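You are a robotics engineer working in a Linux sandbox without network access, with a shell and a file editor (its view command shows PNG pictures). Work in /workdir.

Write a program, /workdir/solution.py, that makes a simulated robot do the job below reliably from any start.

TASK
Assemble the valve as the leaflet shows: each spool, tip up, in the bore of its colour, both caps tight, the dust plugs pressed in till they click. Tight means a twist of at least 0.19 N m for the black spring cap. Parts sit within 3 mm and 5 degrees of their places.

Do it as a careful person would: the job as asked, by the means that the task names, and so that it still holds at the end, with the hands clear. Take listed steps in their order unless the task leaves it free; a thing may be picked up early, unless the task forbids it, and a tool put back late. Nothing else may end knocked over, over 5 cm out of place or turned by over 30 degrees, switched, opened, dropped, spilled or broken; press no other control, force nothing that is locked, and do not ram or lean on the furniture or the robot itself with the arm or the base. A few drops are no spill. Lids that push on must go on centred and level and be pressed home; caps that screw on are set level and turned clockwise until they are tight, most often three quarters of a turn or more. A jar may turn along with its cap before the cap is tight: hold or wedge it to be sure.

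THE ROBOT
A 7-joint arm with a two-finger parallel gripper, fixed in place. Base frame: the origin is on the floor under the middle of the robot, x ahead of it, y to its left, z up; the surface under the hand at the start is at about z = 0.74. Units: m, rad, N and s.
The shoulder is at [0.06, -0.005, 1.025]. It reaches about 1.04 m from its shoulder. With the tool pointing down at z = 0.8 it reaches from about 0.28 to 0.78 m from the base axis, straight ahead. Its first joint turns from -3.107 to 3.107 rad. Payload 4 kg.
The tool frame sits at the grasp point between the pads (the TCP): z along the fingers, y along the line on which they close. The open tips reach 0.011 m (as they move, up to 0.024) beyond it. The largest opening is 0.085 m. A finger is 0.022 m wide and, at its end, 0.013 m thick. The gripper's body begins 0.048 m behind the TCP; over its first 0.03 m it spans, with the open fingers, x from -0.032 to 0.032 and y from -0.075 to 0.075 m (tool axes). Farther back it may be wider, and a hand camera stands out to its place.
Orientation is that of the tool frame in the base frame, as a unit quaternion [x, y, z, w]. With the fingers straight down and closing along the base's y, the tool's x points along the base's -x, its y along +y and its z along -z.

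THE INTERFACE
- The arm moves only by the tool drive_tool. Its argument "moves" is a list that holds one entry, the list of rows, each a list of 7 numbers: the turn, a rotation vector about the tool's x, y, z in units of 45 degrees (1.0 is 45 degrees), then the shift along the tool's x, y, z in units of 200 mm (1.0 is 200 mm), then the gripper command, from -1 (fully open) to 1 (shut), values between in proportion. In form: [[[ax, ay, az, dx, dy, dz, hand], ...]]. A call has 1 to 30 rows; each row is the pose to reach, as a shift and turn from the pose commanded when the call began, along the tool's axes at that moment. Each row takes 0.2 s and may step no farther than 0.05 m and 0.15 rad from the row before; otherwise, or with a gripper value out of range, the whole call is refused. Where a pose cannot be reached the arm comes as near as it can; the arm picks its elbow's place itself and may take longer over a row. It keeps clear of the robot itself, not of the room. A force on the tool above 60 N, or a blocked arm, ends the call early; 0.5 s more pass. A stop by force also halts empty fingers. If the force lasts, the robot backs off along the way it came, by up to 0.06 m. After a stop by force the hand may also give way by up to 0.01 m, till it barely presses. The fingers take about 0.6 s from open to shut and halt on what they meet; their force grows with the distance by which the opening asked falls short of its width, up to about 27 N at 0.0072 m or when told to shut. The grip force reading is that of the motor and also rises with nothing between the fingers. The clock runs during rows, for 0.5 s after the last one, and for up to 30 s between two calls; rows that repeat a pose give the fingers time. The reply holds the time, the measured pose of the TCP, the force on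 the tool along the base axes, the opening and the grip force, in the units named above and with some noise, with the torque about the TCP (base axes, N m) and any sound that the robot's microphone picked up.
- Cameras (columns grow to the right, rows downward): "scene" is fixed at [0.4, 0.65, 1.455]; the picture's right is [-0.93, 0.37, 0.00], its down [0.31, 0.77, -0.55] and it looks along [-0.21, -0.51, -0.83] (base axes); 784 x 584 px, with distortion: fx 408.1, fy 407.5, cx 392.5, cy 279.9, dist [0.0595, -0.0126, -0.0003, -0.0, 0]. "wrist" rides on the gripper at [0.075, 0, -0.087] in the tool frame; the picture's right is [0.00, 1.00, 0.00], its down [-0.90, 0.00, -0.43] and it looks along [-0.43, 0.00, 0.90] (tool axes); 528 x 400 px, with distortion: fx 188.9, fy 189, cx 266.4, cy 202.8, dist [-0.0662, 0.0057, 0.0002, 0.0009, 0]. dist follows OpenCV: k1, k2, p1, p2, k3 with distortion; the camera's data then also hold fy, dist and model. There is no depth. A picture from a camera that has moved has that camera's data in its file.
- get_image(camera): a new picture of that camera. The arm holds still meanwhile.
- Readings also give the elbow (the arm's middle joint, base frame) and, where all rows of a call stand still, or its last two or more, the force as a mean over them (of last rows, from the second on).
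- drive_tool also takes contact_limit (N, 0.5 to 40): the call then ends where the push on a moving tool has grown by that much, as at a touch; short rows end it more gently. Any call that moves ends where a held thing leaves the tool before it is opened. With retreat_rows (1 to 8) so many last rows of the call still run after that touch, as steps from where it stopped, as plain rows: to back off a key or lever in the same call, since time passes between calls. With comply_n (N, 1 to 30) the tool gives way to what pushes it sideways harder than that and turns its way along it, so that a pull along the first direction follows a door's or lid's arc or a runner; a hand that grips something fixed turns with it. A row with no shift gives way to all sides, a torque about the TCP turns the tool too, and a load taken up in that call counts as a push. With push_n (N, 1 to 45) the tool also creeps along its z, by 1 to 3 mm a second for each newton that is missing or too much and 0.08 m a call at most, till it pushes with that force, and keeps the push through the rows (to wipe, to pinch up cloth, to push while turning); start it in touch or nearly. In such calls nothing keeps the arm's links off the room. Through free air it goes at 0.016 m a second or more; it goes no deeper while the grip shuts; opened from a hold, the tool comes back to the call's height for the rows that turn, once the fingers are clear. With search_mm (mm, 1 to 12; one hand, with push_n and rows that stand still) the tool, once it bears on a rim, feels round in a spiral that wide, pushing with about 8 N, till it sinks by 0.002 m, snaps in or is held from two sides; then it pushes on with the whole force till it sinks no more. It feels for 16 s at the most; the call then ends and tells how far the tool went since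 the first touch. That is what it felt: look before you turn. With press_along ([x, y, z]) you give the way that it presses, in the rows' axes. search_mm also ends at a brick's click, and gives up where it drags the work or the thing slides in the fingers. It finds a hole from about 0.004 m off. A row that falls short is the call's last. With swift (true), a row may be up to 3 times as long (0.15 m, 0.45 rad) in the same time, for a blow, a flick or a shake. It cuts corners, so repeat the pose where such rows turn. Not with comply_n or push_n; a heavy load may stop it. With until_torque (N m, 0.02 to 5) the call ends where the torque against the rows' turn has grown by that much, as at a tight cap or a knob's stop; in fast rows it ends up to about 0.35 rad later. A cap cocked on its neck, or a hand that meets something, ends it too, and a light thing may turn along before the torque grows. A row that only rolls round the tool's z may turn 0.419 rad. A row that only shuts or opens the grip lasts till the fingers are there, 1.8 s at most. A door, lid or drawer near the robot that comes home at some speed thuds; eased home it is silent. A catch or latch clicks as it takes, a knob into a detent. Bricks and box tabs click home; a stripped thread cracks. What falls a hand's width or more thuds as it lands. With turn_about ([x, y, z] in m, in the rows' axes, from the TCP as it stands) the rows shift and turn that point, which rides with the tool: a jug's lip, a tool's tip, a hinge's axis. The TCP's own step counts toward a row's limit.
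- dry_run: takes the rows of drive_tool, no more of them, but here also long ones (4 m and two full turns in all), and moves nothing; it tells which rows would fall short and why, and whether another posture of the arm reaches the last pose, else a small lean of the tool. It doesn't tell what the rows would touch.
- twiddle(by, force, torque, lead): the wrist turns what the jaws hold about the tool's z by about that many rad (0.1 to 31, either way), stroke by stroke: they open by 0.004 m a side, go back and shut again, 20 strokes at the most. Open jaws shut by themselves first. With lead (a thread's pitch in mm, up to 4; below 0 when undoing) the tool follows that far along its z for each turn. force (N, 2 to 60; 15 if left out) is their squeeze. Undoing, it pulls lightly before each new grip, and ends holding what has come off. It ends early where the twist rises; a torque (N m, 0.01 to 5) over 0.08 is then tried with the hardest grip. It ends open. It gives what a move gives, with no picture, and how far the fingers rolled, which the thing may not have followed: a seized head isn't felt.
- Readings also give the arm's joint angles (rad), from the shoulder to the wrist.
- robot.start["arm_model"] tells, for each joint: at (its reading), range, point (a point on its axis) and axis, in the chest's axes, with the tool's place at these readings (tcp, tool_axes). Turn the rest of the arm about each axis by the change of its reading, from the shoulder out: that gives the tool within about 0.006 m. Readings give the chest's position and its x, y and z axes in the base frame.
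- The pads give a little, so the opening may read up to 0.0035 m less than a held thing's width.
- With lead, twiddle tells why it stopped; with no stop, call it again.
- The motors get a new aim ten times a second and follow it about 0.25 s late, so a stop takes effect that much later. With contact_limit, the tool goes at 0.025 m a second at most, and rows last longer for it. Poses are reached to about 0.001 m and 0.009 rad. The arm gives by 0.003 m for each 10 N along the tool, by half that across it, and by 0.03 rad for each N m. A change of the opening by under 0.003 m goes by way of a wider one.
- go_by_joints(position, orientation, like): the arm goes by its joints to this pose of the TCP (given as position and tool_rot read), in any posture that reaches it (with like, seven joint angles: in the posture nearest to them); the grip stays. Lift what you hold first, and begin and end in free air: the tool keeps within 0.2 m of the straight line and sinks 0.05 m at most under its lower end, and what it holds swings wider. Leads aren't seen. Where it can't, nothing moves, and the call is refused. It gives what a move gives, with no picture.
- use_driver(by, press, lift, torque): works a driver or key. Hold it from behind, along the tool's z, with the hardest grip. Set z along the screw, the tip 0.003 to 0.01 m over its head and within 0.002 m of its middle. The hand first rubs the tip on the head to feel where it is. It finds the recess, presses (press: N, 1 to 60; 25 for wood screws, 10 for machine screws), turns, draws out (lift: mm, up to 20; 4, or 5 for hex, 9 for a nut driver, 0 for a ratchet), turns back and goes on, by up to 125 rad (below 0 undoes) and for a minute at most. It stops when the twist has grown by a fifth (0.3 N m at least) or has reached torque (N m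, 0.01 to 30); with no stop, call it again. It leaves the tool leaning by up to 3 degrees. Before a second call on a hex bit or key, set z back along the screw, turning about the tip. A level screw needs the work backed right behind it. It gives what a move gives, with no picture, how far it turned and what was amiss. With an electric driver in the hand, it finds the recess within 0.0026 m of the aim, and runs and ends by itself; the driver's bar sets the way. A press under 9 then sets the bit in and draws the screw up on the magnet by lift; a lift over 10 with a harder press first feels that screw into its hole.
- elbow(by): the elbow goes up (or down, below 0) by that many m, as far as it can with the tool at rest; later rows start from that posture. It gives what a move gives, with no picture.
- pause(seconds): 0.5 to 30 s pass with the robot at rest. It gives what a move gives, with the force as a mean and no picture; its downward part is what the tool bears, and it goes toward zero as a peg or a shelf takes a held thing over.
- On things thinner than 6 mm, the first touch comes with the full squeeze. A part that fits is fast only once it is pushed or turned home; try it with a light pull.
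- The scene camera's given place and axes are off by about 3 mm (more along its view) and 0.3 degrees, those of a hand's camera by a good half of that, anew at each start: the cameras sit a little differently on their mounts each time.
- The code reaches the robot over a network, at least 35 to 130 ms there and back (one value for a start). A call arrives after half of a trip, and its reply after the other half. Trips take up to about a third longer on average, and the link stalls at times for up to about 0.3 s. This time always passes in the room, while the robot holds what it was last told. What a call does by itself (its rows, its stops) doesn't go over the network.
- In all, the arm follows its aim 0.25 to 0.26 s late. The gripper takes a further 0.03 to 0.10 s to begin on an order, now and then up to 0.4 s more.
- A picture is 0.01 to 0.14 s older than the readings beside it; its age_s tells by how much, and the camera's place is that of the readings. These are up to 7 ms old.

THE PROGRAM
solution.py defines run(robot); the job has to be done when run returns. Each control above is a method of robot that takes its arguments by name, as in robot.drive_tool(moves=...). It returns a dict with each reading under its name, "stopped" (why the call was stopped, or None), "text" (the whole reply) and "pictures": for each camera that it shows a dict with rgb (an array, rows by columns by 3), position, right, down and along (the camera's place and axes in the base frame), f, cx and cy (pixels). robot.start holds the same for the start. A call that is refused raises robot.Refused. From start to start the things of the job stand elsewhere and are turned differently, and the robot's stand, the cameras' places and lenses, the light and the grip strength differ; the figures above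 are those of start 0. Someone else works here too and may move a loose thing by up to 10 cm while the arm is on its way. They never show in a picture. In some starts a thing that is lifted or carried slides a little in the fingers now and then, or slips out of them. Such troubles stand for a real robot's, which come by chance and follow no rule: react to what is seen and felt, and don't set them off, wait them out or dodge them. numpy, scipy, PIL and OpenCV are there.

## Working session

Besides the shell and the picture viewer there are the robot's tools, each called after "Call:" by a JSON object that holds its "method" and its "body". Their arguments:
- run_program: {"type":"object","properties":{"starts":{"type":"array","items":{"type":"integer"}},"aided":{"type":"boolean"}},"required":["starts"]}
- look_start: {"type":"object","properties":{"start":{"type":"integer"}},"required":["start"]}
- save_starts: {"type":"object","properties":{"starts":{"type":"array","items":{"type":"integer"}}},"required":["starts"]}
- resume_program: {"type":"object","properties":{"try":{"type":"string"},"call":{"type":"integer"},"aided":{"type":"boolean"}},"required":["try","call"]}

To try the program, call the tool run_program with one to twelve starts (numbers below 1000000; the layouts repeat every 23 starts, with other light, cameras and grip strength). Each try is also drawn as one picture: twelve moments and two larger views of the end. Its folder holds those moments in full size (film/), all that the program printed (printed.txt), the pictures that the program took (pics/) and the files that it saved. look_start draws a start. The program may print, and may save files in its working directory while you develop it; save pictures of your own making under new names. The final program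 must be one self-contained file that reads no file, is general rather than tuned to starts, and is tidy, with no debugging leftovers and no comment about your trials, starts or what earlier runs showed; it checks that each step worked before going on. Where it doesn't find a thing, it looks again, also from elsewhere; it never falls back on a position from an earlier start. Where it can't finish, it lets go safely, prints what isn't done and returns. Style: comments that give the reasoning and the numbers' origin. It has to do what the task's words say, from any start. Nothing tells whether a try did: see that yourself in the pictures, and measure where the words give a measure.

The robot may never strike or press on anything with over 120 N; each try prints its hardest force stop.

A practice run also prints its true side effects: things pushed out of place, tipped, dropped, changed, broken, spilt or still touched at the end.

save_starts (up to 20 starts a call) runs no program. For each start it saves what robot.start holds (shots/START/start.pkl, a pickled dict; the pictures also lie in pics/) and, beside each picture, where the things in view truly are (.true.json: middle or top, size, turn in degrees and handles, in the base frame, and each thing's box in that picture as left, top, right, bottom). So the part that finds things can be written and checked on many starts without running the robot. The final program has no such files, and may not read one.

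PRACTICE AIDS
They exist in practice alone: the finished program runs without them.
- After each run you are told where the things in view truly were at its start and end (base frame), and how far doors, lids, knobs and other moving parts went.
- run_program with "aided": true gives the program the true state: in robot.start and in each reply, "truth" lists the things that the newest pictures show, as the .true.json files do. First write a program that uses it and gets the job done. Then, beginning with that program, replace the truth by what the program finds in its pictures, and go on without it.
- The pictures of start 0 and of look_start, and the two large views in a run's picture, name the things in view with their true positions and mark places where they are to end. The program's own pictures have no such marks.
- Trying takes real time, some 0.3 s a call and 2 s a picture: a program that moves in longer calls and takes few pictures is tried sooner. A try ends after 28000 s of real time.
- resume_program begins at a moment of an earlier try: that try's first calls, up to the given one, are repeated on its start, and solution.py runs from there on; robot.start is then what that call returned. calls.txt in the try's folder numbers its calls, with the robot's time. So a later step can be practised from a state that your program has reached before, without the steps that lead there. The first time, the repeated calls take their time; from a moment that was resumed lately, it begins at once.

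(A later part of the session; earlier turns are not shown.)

Call:
{"method": "run_program", "body": {"starts": [40,41,42,43,44,45,46,47,48,50,51,53], "aided": true}}

```text
start 40: the program ran to its end; ended at 741 s after 325 calls; force stops 0; side effects: none; picture: runs/026_start40/film.png
truly, at the start (base frame, m): blue-tipped spool middle [0.339, 0.663, 0.803], turned -69.0 degrees; orange wiper ring middle [0.214, 0.433, 0.744], turned -83.0 degrees; green spring middle [0.56, 0.55, 0.755], turned 49.0 degrees; yellow-tipped spool middle [0.314, 0.729, 0.803], turned -69.0 degrees; orange wiper ring middle [0.543, 0.37, 0.744], turned 159.0 degrees; green spring middle [0.299, 0.386, 0.755], turned 40.0 degrees; black spring cap middle [0.388, 0.265, 0.767], turned 132.0 degrees; black spring cap middle [0.65, 0.267, 0.767], turned 23.0 degrees; red dust plug middle [0.628, 0.108, 0.752], turned -145.0 degrees; red dust plug middle [0.591, 0.34, 0.752], turned -54.0 degrees; red dust plug middle [0.628, 0.168, 0.752], turned -17.0 degrees; dust plug rack middle [0.498, 0.216, 0.749], turned -45.0 degrees
truly, at the end (base frame, m): black spring cap middle [0.416, 0.501, 0.853], turned 150.0 degrees; black spring cap middle [0.473, 0.445, 0.852], turned 46.0 degrees; red dust plug middle [0.438, 0.398, 0.829], turned -109.0 degrees; red dust plug middle [0.37, 0.466, 0.829], turned -30.0 degrees; red dust plug middle [0.404, 0.432, 0.829], turned 18.0 degrees; dust plug rack middle [0.498, 0.216, 0.749], turned -45.0 degrees; leaflet middle [0.698, 0.625, 0.873], turned -43.0 degrees; graded spool pallet middle [0.327, 0.696, 0.757], turned -69.0 degrees
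The valve is assembled.

start 41: the program ran to its end; ended at 758 s after 342 calls; force stops 0; side effects: none; picture: runs/026_start41/film.png
truly, at the start (base frame, m): blue-tipped spool middle [0.631, 0.303, 0.803], turned -106.0 degrees; orange wiper ring middle [0.754, 0.348, 0.744], turned 53.0 degrees; green spring middle [0.464, 0.373, 0.755], turned 71.0 degrees; yellow-tipped spool middle [0.65, 0.37, 0.803], turned -106.0 degrees; orange wiper ring middle [0.505, 0.075, 0.744], turned 35.0 degrees; green spring middle [0.475, 0.45, 0.755], turned 42.0 degrees; black spring cap middle [0.716, 0.135, 0.767], turned -3.0 degrees; black spring cap middle [0.579, -0.061, 0.767], turned -104.0 degrees; red dust plug middle [0.614, -0.115, 0.752], turned 94.0 degrees; red dust plug middle [0.431, 0.052, 0.752], turned -57.0 degrees; red dust plug middle [0.491, 0.079, 0.761], turned 81.0 degrees; dust plug rack middle [0.505, -0.1, 0.749], turned -90.0 degrees
truly, at the end (base frame, m): black spring cap middle [0.649, 0.16, 0.852], turned 0.0 degrees; black spring cap middle [0.649, 0.08, 0.852], turned -90.0 degrees; red dust plug middle [0.591, 0.072, 0.829], turned 113.0 degrees; red dust plug middle [0.591, 0.12, 0.829], turned -53.0 degrees; red dust plug middle [0.591, 0.168, 0.829], turned 95.0 degrees; dust plug rack middle [0.505, -0.1, 0.749], turned -90.0 degrees; graded spool pallet middle [0.641, 0.337, 0.757], turned -106.0 degrees; leaflet middle [0.922, 0.166, 0.873], turned -97.0 degrees
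The valve is assembled.

start 42: the program ran to its end; ended at 702 s after 309 calls; force stops 0; side effects: none; picture: runs/026_start42/film.png
truly, at the start (base frame, m): blue-tipped spool middle [0.692, -0.298, 0.803], turned -146.0 degrees; orange wiper ring middle [0.364, -0.231, 0.744], turned -3.0 degrees; green spring middle [0.577, -0.176, 0.755], turned -21.0 degrees; yellow-tipped spool middle [0.75, -0.259, 0.803], turned -146.0 degrees; orange wiper ring middle [0.712, -0.049, 0.744], turned 77.0 degrees; green spring middle [0.531, -0.403, 0.755], turned -149.0 degrees; black spring cap middle [0.431, -0.483, 0.767], turned 66.0 degrees; black spring cap middle [0.11, -0.484, 0.767], turned 159.0 degrees; red dust plug middle [0.481, -0.208, 0.752], turned -58.0 degrees; red dust plug middle [0.358, -0.443, 0.752], turned 176.0 degrees; red dust plug middle [0.369, -0.349, 0.752], turned -168.0 degrees
truly, at the end (base frame, m): black spring cap middle [0.537, -0.31, 0.852], turned 85.0 degrees; black spring cap middle [0.48, -0.367, 0.853], turned -150.0 degrees; red dust plug middle [0.501, -0.264, 0.829], turned -48.0 degrees; red dust plug middle [0.433, -0.332, 0.829], turned -169.0 degrees; red dust plug middle [0.467, -0.298, 0.829], turned 134.0 degrees; dust plug rack middle [0.251, -0.392, 0.749], turned -135.0 degrees; graded spool pallet middle [0.721, -0.279, 0.757], turned -146.0 degrees; leaflet middle [0.746, -0.509, 0.873], turned -135.0 degrees
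The valve is assembled.

start 43: the program ran to its end; ended at 801 s after 355 calls; force stops 0; side effects: none; picture: runs/026_start43/film.png
truly, at the start (base frame, m): blue-tipped spool middle [0.356, 0.674, 0.803], turned -21.0 degrees; orange wiper ring middle [0.202, 0.771, 0.744], turned 160.0 degrees; green spring middle [0.295, 0.459, 0.755], turned -23.0 degrees; yellow-tipped spool middle [0.29, 0.7, 0.803], turned -21.0 degrees; orange wiper ring middle [0.162, 0.677, 0.744], turned 83.0 degrees; green spring middle [0.505, 0.436, 0.755], turned -76.0 degrees; black spring cap middle [0.509, 0.342, 0.767], turned -64.0 degrees; black spring cap middle [0.595, 0.272, 0.767], turned 108.0 degrees; red dust plug middle [0.153, 0.455, 0.752], turned 162.0 degrees; red dust plug middle [0.444, 0.424, 0.752], turned 129.0 degrees; red dust plug middle [0.234, 0.445, 0.752], turned 26.0 degrees; dust plug rack middle [0.428, 0.286, 0.749], turned -45.0 degrees
truly, at the end (base frame, m): black spring cap middle [0.402, 0.516, 0.853], turned -79.0 degrees; black spring cap middle [0.346, 0.572, 0.853], turned 147.0 degrees; red dust plug middle [0.367, 0.469, 0.829], turned 140.0 degrees; red dust plug middle [0.299, 0.537, 0.829], turned -152.0 degrees; red dust plug middle [0.333, 0.503, 0.829], turned 19.0 degrees; dust plug rack middle [0.428, 0.286, 0.749], turned -45.0 degrees; graded spool pallet middle [0.323, 0.687, 0.757], turned -21.0 degrees; leaflet middle [0.539, 0.774, 0.873], turned -55.0 degrees
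spring cap: it slipped out of the fingers
The valve is assembled.

start 44: the program ran to its end; ended at 726 s after 317 calls; force stops 0; side effects: none; picture: runs/026_start44/film.png
truly, at the start (base frame, m): blue-tipped spool middle [0.624, -0.183, 0.803], turned -145.0 degrees; orange wiper ring middle [0.646, 0.012, 0.744], turned -139.0 degrees; green spring middle [0.766, -0.192, 0.755], turned -109.0 degrees; yellow-tipped spool middle [0.681, -0.142, 0.803], turned -145.0 degrees; orange wiper ring middle [0.545, -0.14, 0.744], turned 57.0 degrees; green spring middle [0.327, -0.288, 0.755], turned 135.0 degrees; black spring cap middle [0.326, -0.5, 0.767], turned -12.0 degrees; black spring cap middle [0.246, -0.699, 0.767], turned -62.0 degrees; red dust plug middle [0.387, -0.23, 0.752], turned 125.0 degrees; red dust plug middle [0.174, -0.449, 0.752], turned 105.0 degrees; red dust plug middle [0.569, -0.443, 0.752], turned -69.0 degrees; dust plug rack middle [0.251, -0.463, 0.749], turned -135.0 degrees
truly, at the end (base frame, m): black spring cap middle [0.537, -0.381, 0.853], turned 13.0 degrees; black spring cap middle [0.48, -0.438, 0.853], turned -29.0 degrees; red dust plug middle [0.467, -0.368, 0.829], turned 119.0 degrees; red dust plug middle [0.433, -0.402, 0.829], turned 134.0 degrees; red dust plug middle [0.501, -0.334, 0.829], turned -70.0 degrees; dust plug rack middle [0.251, -0.463, 0.749], turned -135.0 degrees; leaflet middle [0.706, -0.549, 0.873], turned -135.0 degrees; graded spool pallet middle [0.653, -0.163, 0.757], turned -145.0 degrees
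dust plug: the fingers shut to 0 mm, not 16
The valve is assembled.

start 45: the program ran to its end; ended at 758 s after 309 calls; force stops 0; side effects: none; picture: runs/026_start45/film.png
truly, at the start (base frame, m): blue-tipped spool middle [0.607, 0.49, 0.803], turned -55.0 degrees; green spring middle [0.428, 0.068, 0.755], turned -42.0 degrees; yellow-tipped spool middle [0.567, 0.547, 0.803], turned -55.0 degrees; orange wiper ring middle [0.705, 0.224, 0.744], turned -12.0 degrees; green spring middle [0.442, -0.055, 0.755], turned -56.0 degrees; black spring cap middle [0.494, -0.191, 0.767], turned -5.0 degrees; black spring cap middle [0.457, 0.155, 0.767], turned -139.0 degrees; red dust plug middle [0.548, 0.115, 0.752], turned 113.0 degrees; red dust plug middle [0.599, 0.042, 0.752], turned 76.0 degrees; red dust plug middle [0.712, 0.106, 0.752], turned -34.0 degrees; dust plug rack middle [0.505, 0.0, 0.749], turned -90.0 degrees
truly, at the end (base frame, m): black spring cap middle [0.649, 0.18, 0.853], turned 38.0 degrees; black spring cap middle [0.649, 0.26, 0.853], turned -136.0 degrees; red dust plug middle [0.591, 0.22, 0.829], turned 72.0 degrees; red dust plug middle [0.591, 0.172, 0.829], turned 90.0 degrees; red dust plug middle [0.591, 0.268, 0.829], turned -7.0 degrees; dust plug rack middle [0.505, 0.0, 0.749], turned -90.0 degrees; leaflet middle [0.899, 0.101, 0.873], turned -75.0 degrees; graded spool pallet middle [0.587, 0.519, 0.757], turned -55.0 degrees
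The valve is assembled.

start 46: the program ran to its end; ended at 719 s after 311 calls; force stops 0; side effects: none; picture: runs/026_start46/film.png
truly, at the start (base frame, m): blue-tipped spool middle [0.31, 0.611, 0.803], turned -18.0 degrees; orange wiper ring middle [0.182, 0.478, 0.744], turned 89.0 degrees; green spring middle [0.578, 0.305, 0.755], turned -4.0 degrees; yellow-tipped spool middle [0.244, 0.633, 0.803], turned -18.0 degrees; orange wiper ring middle [0.095, 0.559, 0.744], turned 76.0 degrees; green spring middle [0.302, 0.348, 0.755], turned -143.0 degrees; black spring cap middle [0.509, 0.437, 0.767], turned -142.0 degrees; black spring cap middle [0.369, 0.24, 0.767], turned 155.0 degrees; red dust plug middle [0.292, 0.446, 0.752], turned 43.0 degrees; red dust plug middle [0.557, 0.236, 0.752], turned -171.0 degrees; red dust plug middle [0.722, 0.17, 0.752], turned 96.0 degrees
truly, at the end (base frame, m): black spring cap middle [0.416, 0.431, 0.853], turned -117.0 degrees; black spring cap middle [0.473, 0.374, 0.853], turned 164.0 degrees; red dust plug middle [0.37, 0.395, 0.829], turned -5.0 degrees; red dust plug middle [0.404, 0.361, 0.829], turned -150.0 degrees; red dust plug middle [0.438, 0.327, 0.829], turned 122.0 degrees; dust plug rack middle [0.499, 0.145, 0.749], turned -45.0 degrees; leaflet middle [0.595, 0.643, 0.873], turned -38.0 degrees; graded spool pallet middle [0.277, 0.622, 0.757], turned -18.0 degrees
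The valve is assembled.

start 47: the program ran to its end; ended at 733 s after 319 calls; force stops 0; side effects: none; picture: runs/026_start47/film.png
truly, at the start (base frame, m): blue-tipped spool middle [0.198, 0.763, 0.803], turned -40.0 degrees; orange wiper ring middle [0.047, 0.581, 0.744], turned -124.0 degrees; green spring middle [-0.011, 0.657, 0.755], turned 158.0 degrees; yellow-tipped spool middle [0.144, 0.808, 0.803], turned -40.0 degrees; orange wiper ring middle [0.132, 0.634, 0.744], turned 54.0 degrees; green spring middle [0.312, 0.738, 0.755], turned -155.0 degrees; black spring cap middle [0.46, 0.433, 0.767], turned 59.0 degrees; black spring cap middle [0.562, 0.319, 0.767], turned -166.0 degrees; red dust plug middle [0.495, 0.207, 0.752], turned 78.0 degrees; red dust plug middle [0.248, 0.466, 0.752], turned -100.0 degrees; red dust plug middle [0.323, 0.405, 0.752], turned 106.0 degrees; dust plug rack middle [0.392, 0.322, 0.749], turned -45.0 degrees
truly, at the end (base frame, m): black spring cap middle [0.31, 0.607, 0.853], turned 82.0 degrees; black spring cap middle [0.367, 0.551, 0.853], turned -133.0 degrees; red dust plug middle [0.332, 0.504, 0.829], turned 114.0 degrees; red dust plug middle [0.264, 0.572, 0.829], turned -98.0 degrees; red dust plug middle [0.298, 0.538, 0.829], turned 64.0 degrees; dust plug rack middle [0.392, 0.322, 0.749], turned -45.0 degrees; leaflet middle [0.592, 0.732, 0.873], turned -57.0 degrees; graded spool pallet middle [0.171, 0.785, 0.757], turned -40.0 degrees
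The valve is assembled.

start 48: the program ran to its end; ended at 702 s after 309 calls; force stops 0; side effects: none; picture: runs/026_start48/film.png
truly, at the start (base frame, m): blue-tipped spool middle [0.316, 0.679, 0.803], turned -25.0 degrees; orange wiper ring middle [0.173, 0.542, 0.744], turned -138.0 degrees; green spring middle [0.098, 0.657, 0.755], turned 64.0 degrees; yellow-tipped spool middle [0.253, 0.709, 0.803], turned -25.0 degrees; orange wiper ring middle [0.428, 0.585, 0.744], turned -86.0 degrees; green spring middle [0.285, 0.34, 0.755], turned -127.0 degrees; black spring cap middle [0.612, 0.257, 0.767], turned -61.0 degrees; black spring cap middle [0.539, 0.546, 0.767], turned 4.0 degrees; red dust plug middle [0.357, 0.392, 0.752], turned -139.0 degrees; red dust plug middle [0.54, 0.372, 0.752], turned 168.0 degrees; red dust plug middle [0.555, 0.444, 0.752], turned -71.0 degrees
truly, at the end (base frame, m): black spring cap middle [0.473, 0.445, 0.853], turned -36.0 degrees; black spring cap middle [0.416, 0.501, 0.853], turned 12.0 degrees; red dust plug middle [0.404, 0.432, 0.829], turned -125.0 degrees; red dust plug middle [0.438, 0.398, 0.829], turned -139.0 degrees; red dust plug middle [0.37, 0.466, 0.829], turned -49.0 degrees; dust plug rack middle [0.499, 0.216, 0.749], turned -45.0 degrees; leaflet middle [0.744, 0.582, 0.873], turned -43.0 degrees; graded spool pallet middle [0.285, 0.694, 0.757], turned -25.0 degrees
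The valve is assembled.

start 50: the program ran to its end; ended at 775 s after 338 calls; force stops 0; side effects: none; picture: runs/026_start50/film.png
truly, at the start (base frame, m): blue-tipped spool middle [0.406, 0.54, 0.803], turned -69.0 degrees; orange wiper ring middle [0.38, 0.448, 0.744], turned -30.0 degrees; green spring middle [0.59, 0.403, 0.755], turned 3.0 degrees; yellow-tipped spool middle [0.381, 0.606, 0.803], turned -69.0 degrees; orange wiper ring middle [0.28, 0.329, 0.744], turned -79.0 degrees; green spring middle [0.218, 0.4, 0.755], turned -154.0 degrees; black spring cap middle [0.481, 0.072, 0.767], turned -137.0 degrees; black spring cap middle [0.614, -0.054, 0.767], turned -65.0 degrees; red dust plug middle [0.41, 0.233, 0.752], turned -115.0 degrees; red dust plug middle [0.717, 0.188, 0.752], turned -13.0 degrees; red dust plug middle [0.707, 0.066, 0.752], turned -78.0 degrees; dust plug rack middle [0.569, 0.074, 0.749], turned -45.0 degrees; leaflet middle [0.749, 0.447, 0.873], turned -43.0 degrees; graded spool pallet middle [0.394, 0.573, 0.757], turned -69.0 degrees
truly, at the end (base frame, m): black spring cap middle [0.487, 0.36, 0.853], turned -106.0 degrees; black spring cap middle [0.544, 0.303, 0.853], turned -22.0 degrees; red dust plug middle [0.44, 0.325, 0.829], turned -108.0 degrees; red dust plug middle [0.474, 0.291, 0.829], turned 6.0 degrees; red dust plug middle [0.508, 0.257, 0.829], turned -48.0 degrees; dust plug rack middle [0.569, 0.074, 0.749], turned -45.0 degrees; leaflet middle [0.749, 0.447, 0.873], turned -43.0 degrees; graded spool pallet middle [0.394, 0.573, 0.757], turned -69.0 degrees
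dust plug: the fingers shut to 0 mm, not 16
The valve is assembled.

start 51: the program ran to its end; ended at 704 s after 302 calls; force stops 0; side effects: none; picture: runs/026_start51/film.png
truly, at the start (base frame, m): blue-tipped spool middle [0.662, 0.383, 0.803], turned -123.0 degrees; orange wiper ring middle [0.483, 0.247, 0.744], turned 16.0 degrees; green spring middle [0.56, -0.002, 0.755], turned -150.0 degrees; yellow-tipped spool middle [0.701, 0.442, 0.803], turned -123.0 degrees; orange wiper ring middle [0.398, 0.464, 0.744], turned 170.0 degrees; green spring middle [0.515, 0.38, 0.755], turned 94.0 degrees; black spring cap middle [0.658, -0.149, 0.767], turned -123.0 degrees; black spring cap middle [0.474, 0.161, 0.767], turned 7.0 degrees; red dust plug middle [0.537, -0.131, 0.752], turned 110.0 degrees; red dust plug middle [0.493, -0.165, 0.752], turned 72.0 degrees; red dust plug middle [0.447, -0.196, 0.752], turned -3.0 degrees; dust plug rack middle [0.455, -0.05, 0.749], turned -90.0 degrees
truly, at the end (base frame, m): black spring cap middle [0.599, 0.13, 0.853], turned -93.0 degrees; black spring cap middle [0.599, 0.21, 0.852], turned 14.0 degrees; red dust plug middle [0.541, 0.218, 0.829], turned 150.0 degrees; red dust plug middle [0.541, 0.17, 0.829], turned 105.0 degrees; red dust plug middle [0.541, 0.122, 0.829], turned 38.0 degrees; dust plug rack middle [0.455, -0.05, 0.749], turned -90.0 degrees; leaflet middle [0.843, 0.083, 0.873], turned -97.0 degrees; graded spool pallet middle [0.682, 0.412, 0.757], turned -123.0 degrees
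The valve is assembled.

start 53: the program ran to its end; ended at 715 s after 318 calls; force stops 0; side effects: none; picture: runs/026_start53/film.png
truly, at the start (base frame, m): blue-tipped spool middle [0.168, 0.637, 0.803], turned -39.0 degrees; orange wiper ring middle [0.248, 0.826, 0.744], turned -38.0 degrees; green spring middle [0.294, 0.644, 0.755], turned 159.0 degrees; yellow-tipped spool middle [0.114, 0.68, 0.803], turned -39.0 degrees; orange wiper ring middle [0.078, 0.561, 0.744], turned 169.0 degrees; green spring middle [0.13, 0.423, 0.755], turned -33.0 degrees; black spring cap middle [0.42, 0.42, 0.767], turned 126.0 degrees; black spring cap middle [0.509, 0.18, 0.767], turned -20.0 degrees; red dust plug middle [0.311, 0.234, 0.752], turned -180.0 degrees; red dust plug middle [0.496, 0.27, 0.752], turned 28.0 degrees; red dust plug middle [0.22, 0.41, 0.752], turned -39.0 degrees; dust plug rack middle [0.357, 0.286, 0.749], turned -45.0 degrees; graded spool pallet middle [0.141, 0.658, 0.757], turned -39.0 degrees
truly, at the end (base frame, m): black spring cap middle [0.275, 0.572, 0.853], turned 148.0 degrees; black spring cap middle [0.332, 0.516, 0.853], turned 22.0 degrees; red dust plug middle [0.262, 0.503, 0.829], turned -163.0 degrees; red dust plug middle [0.296, 0.469, 0.829], turned 59.0 degrees; red dust plug middle [0.228, 0.537, 0.829], turned -35.0 degrees; dust plug rack middle [0.357, 0.286, 0.749], turned -45.0 degrees; graded spool pallet middle [0.141, 0.658, 0.757], turned -39.0 degrees; leaflet middle [0.591, 0.698, 0.873], turned -47.0 degrees
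The valve is assembled.
```

```bash
cd /workdir && cat /tmp/t18_after.txt | tail -80; ls; wc -l src/*
```

```text
200
016:15:126,127,128:spring BAD e2 true [0.156, 0.405, 0.754] t90 got spring mid[154.58 403.87 755.  ] tilt0 az-14 m0.53 s2.03 1
016:16:110,111,112:plug MISS [([0.421, 0.402, 0.75], 100)]
017:15:73,74,75:plug MISS [([0.687, 0.521, 0.754], 61)]
021:23:29,30,31:yellow MISS [([0.599, -0.022, 0.79], 0)]
021:31:20,21,22:blue MISS [([0.559, 0.012, 0.79], 0)]
021:31:35,36,37:yellow BAD e24 true [0.34, 0.682, 0.825] t0 got yellow spool mid[348.41 688.05 803.  ] tilt0 az81 m0.98 s1.00 1
025:27:39,40,41:spring MISS [([0.189, 0.376, 0.754], 90)]
025:29:92,93,94:plug BAD e1 true [0.672, -0.093, 0.751] t61 got dust plug mid[672.45 -93.62 750.09] tilt99 az66 m0.95 s1.00 1
025:80:13,14,15:yellow MISS [([0.795, -0.127, 0.751], 90)]
025:86:54,55,56:cap MISS [([0.472, 0.252, 0.78], 90)]
yellow t90 m0.80 13s | yellow t90 m0.67 10s | cap t0 m0.88 2s | cap t90 m0.99 1s | blue t90 m0.71 9s | yellow t0 m0.81 1s | ring t0 m0.63 0s | spring t0 m0.75 2s | spring t180 m0.93 0s | cap t90 m0.94 1s | plug t0 m0.94 0s | plug t180 m1.00 5s | plug t100 m1.00 3s | plug t99 m0.79 5s | plug t99 m0.82 6s | plug t99 m0.77 5s | plug t99 m0.85 6s | plug t99 m0.83 6s | blue t0 m0.80 1s | spring t90 m0.83 3s | spring t0 m0.82 1s | cap t90 m0.97 3s | plug t180 m0.90 6s | blue t0 m0.93 1s | yellow t18 m0.95 0s | spring t90 m0.80 1s | cap t180 m0.94 2s | plug t61 m0.93 6s | plug t100 m0.97 3s | plug t99 m0.93 10s | plug t100 m0.98 10s | plug t61 m0.99 34s | plug t100 m1.00 31s | plug t0 m0.97 4s | blue t0 m0.85 9s | yellow t90 m0.76 92s | ring t0 m0.78 5s | ring t0 m0.76 5s | spring t0 m0.99 3s | spring t0 m0.99 2s | cap t90 m0.96 4s | cap t90 m0.93 2s | cap t90 m0.97 2s | plug t99 m0.96 9s | plug t100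 m0.94 9s | plug t99 m0.87 10s | plug t100 m0.99 9s | blue t0 m0.95 1s | ring t0 m0.77 1s | yellow t0 m0.97 1s | spring t90 m0.58 4s | plug t61 m0.99 10s | plug t180 m0.96 10s | plug t180 m1.00 6s | blue t90 m0.69 24s | yellow t0 m1.00 1s | spring t90 m0.79 1s | cap t90 m0.95 6s | blue t0 m0.99 3s | yellow t0 m0.92 1s | ring t0 m0.90 1s | spring t0 m0.88 3s | spring t0 m0.91 2s | spring t90 m0.77 5s | cap t90 m0.90 8s | yellow t90 m0.74 30s | yellow t90 m0.66 30s | yellow t90 m0.71 23s | yellow t90 m0.71 22s | spring t180 m0.58 4s | ring t180 m0.84 1s | plug t0 m0.89 11s | ring t0 m0.82 1s | spring t0 m0.91 5s | cap t90 m0.97 9s | plug t0 m1.00 1s | ring t0 m0.76 1s | spring t90 m0.89 3s | yellow t90 m0.57 9s | spring t0 m0.93 1s | cap t0 m0.96 1s | plug t0 m0.95 0s | blue t90 m0.85 15s | yellow t0 m0.97 2s | ring t0 m0.88 1s | spring t90 m0.88 3s | spring t90 m0.82 2s | cap t90 m0.93 2s | cap t90 m0.99 4s | plug t100 m0.98 13s | plug t0 m1.00 1s | plug t100 m0.97 12s | plug t180 m1.00 10s | yellow t0 m0.89 1s | blue t90 m0.62 6s | plug t100 m0.97 9s | plug t55 m0.90 16s | plug t100 m0.99 7s | blue t0 m0.99 1s | cap t90 m0.97 4s | plug t180 m1.00 8s | yellow t0 m0.98 1s | spring t0 m0.83 2s | spring t90 m0.80 2s | spring t90 m0.75 2s | spring t90 m0.61 1s | cap t90 m0.99 2s | blue t0 m0.70 2s | ring t0 m0.80 0s | cap t90 m0.98 3s | cap t90 m0.64 6s | ring t0 m0.79 0s | spring t180 m0.88 1s | cap t0 m0.94 1s | cap t90 m0.89 3s | cap t90 m0.97 3s | plug t100 m0.98 5s | plug t99 m0.96 4s | blue t0 m0.96 0s | spring t0 m0.94 0s | cap t90 m1.00 1s | blue t0 m0.94 0s | yellow t90 m0.76 6s | ring t180 m0.72 0s | cap t180 m0.89 1s | cap t0 m0.97 0s | blue t126 m0.68 7s | blue t90 m0.72 8s | yellow t90 m0.71 8s | spring t0 m0.80 1s | plug t100 m0.97 6s | plug t0 m0.92 5s | blue t90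 m0.75 3s | cap t90 m0.92 4s | blue t0 m0.92 1s | spring t90 m0.55 1s | spring t90 m0.91 1s | spring t90 m0.68 1s | plug t100 m1.00 7s | plug t100 m0.96 6s | plug t100 m0.98 6s | plug t180 m0.96 7s | spring t180 m0.91 2s | cap t90 m0.91 6s | blue t90 m0.73 16s | yellow t90 m0.74 15s | cap t90 m0.90 2s | plug t100 m0.93 8s | plug t100 m0.95 9s | yellow t90 m0.81 4s | spring t90 m0.75 2s | plug t61 m0.99 9s | plug t61 m0.93 8s | ring t0 m0.83 0s | spring t0 m0.96 0s | blue t90 m0.73 11s | yellow t90 m0.75 16s | spring t0 m0.93 2s | plug t100 m0.99 8s | plug t180 m1.00 9s | blue t0 m0.90 1s | yellow t90 m0.76 14s | ring t0 m0.80 1s | spring t0 m0.99 0s | cap t0 m0.98 1s | cap t90 m0.72 7s | plug t100 m0.95 7s | blue t90 m0.66 18s | spring t90 m0.78 2s | spring t90 m0.81 2s | plug t100 m0.95 13s | yellow t0 m0.95 1s | ring t0 m0.73 1s | spring t0 m0.78 4s | spring t90 m0.86 3s | plug t100 m0.98 14s | plug t0 m0.98 1s | blue t0 m0.92 1s | yellow t90 m0.79 4s | spring t0 m0.98 0s | cap t180 m0.90 3s | cap t0 m0.99 1s | plug t0 m0.94 1s | plug t0 m0.99 0s | yellow t0 m0.98 1s | ring t0 m0.58 0s | spring t180 m0.99 1s | cap t0 m0.79 4s | plug t100 m0.95 9s | plug t100 m1.00 7s
__pycache__
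build.sh
dev
pics
runs
shots
solution.py
src
start0
view
  159 src/10_head.py
  118 src/20_view.py
  221 src/30_fit.py
   89 src/40_valve.py
  260 src/45_bench.py
  178 src/50_arm.py
  199 src/60_plan.py
  402 src/70_job.py
 1626 total
```

```bash
cd /workdir && cat dev/t18.py; cat dev/t17.py
```

```text
# offline: first seek after each drop/slip/sweep, compared with truth
exec(open('dev/t17.py').read().split("if __name__")[0])
from multiprocessing import Pool
import re
def episodes(d):
    L=open(d+'/log.txt').read().split('\n'); kind=None; out=[]; fresh=False
    for i,l in enumerate(L):
        if 'DROP' in l or 'slipped' in l or '>> sweep' in l: fresh=True
        if '>> seek' in l and fresh:
            fresh=False; kind=l.split('>> seek')[1].strip(); ns=[int(x.split()[-1]) for x in L[i:i+16] if ' pic ' in x][:3]
            if len(ns)==3: out.append((d,kind,ns))
    return out
def one(e):
    d,kn,ns=e; kind=KINDS[kn]; V=[mkview(f'{d}/{n:03d}.pkl') for n in ns]; b=bench_of(V[0]); T=[]
    for v in V[::-1]:
        for t in things(v):
            if kind.colour in t['name'] and 'rack' not in t['name'] and all(apart(t['centre'],o['centre'])>.012 for o in T): T.append(t)
    known=[p for p in b.loose+b.fitted if p.kind is kind]; T=[t for t in T if all(apart(t['centre'],p.middle)>.01 for p in known) and t['centre'][2]>.7]
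    before=list(b.loose); t0=time.time(); b.missing=lambda k,m=b.missing: m(k) if k is kind else 0; b.search(V); new=[p for p in b.loose if p not in before]
    if not T and not new: return None
    o=f"{d[5:8]}:{d[14:]}:{','.join(map(str,ns))}:{kind.name.split()[0] if kind.colour in BORES else kind.name.split()[-1]}"
    if not new: return o+f" MISS {[(t['centre'],t['tilt']) for t in T]}"
    p=new[0]
    if not T: return o+' FALSE '+fp(p)
    t=min(T,key=lambda t:apart(t['centre'],p.middle)); err=np.linalg.norm(p.middle-t['centre'])*1e3; tilt=np.degrees(np.arccos(p.axis[2].clip(-1,1))); dt=abs(tilt-t['tilt'])
    if kind in(RING,SPRING): dt=min(dt,abs(180-tilt-t['tilt']))
    return o+(f" BAD e{err:.0f} true {t['centre']} t{t['tilt']} got {fp(p)} {len(T)}" if err>3.5 or dt>8 else f" ok t{t['tilt']} m{p.match:.2f} {time.time()-t0:.0f}s")
if __name__=='__main__':
    E=[e for r in sys.argv[1:] for d in sorted(glob.glob(f'runs/{int(r):03d}_start*')) for e in episodes(d)[:14]]
    with Pool(2) as P: R=[r for r in P.map(one,E,1) if r]
    print(len(R)); print('\n'.join(r for r in R if ' ok ' not in r)); print(' | '.join(r.split(':')[-1].replace(' ok','') for r in R if ' ok ' in r))
# offline search on given pictures: t17.py run:start:pics kindname
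exec(open('dev/lib.py').read())
KINDS={k.name:k for k in STOCK}
def things(v): return v.truth['things'] if isinstance(v.truth,dict) else v.truth
def bench_of(v):
    D=v.d; b=Bench(Valve(*D['valve'])); b.chart([mkview(f'{v.dir}/{i:03d}.pkl',D['mount']) for i in range(7)])
    b.loose=[Part(KINDS[a],f,c) for a,f,c in D['loose']]; b.fitted=[Part(KINDS[a],f,c) for a,f,c in D['fitted']]; return b
def fp(p): return f"{p.kind.name} mid{p.middle*1e3} tilt{np.degrees(np.arccos(p.axis[2].clip(-1,1))):.0f} az{np.degrees(np.arctan2(p.axis[1],p.axis[0])):.0f} m{p.match:.2f} s{p.seen:.2f}"
if __name__=='__main__':
  for a in sys.argv[1:]:
    r,s,ns,kn=a.split(':'); V=[mkview(f'runs/{int(r):03d}_start{s}/{int(n):03d}.pkl') for n in ns.split(',')]; b=bench_of(V[-1])
    kind=[k for k in STOCK if kn in k.name][0]; b.loose=[p for p in b.loose if p.kind is not kind]; t=time.time()
    print(a,'truth',[(t['centre'],t['tilt'],t['yaw']) for t in things(V[-1]) if kind.colour in t['name'] and 'rack' not in t['name']])
    for place,yaw in b.candidates(V,kind)[:4]: print('  cand',place*1e3,fp(b.identify(V,kind,place,yaw)),'%.1fs'%(time.time()-t))
    if kind is CAP:
        b.search(V); p=[p for p in b.loose if p.kind is CAP and p.lying()]
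        if p: t=time.time(); print(plan_sweep(p[0],b),time.time()-t)
```

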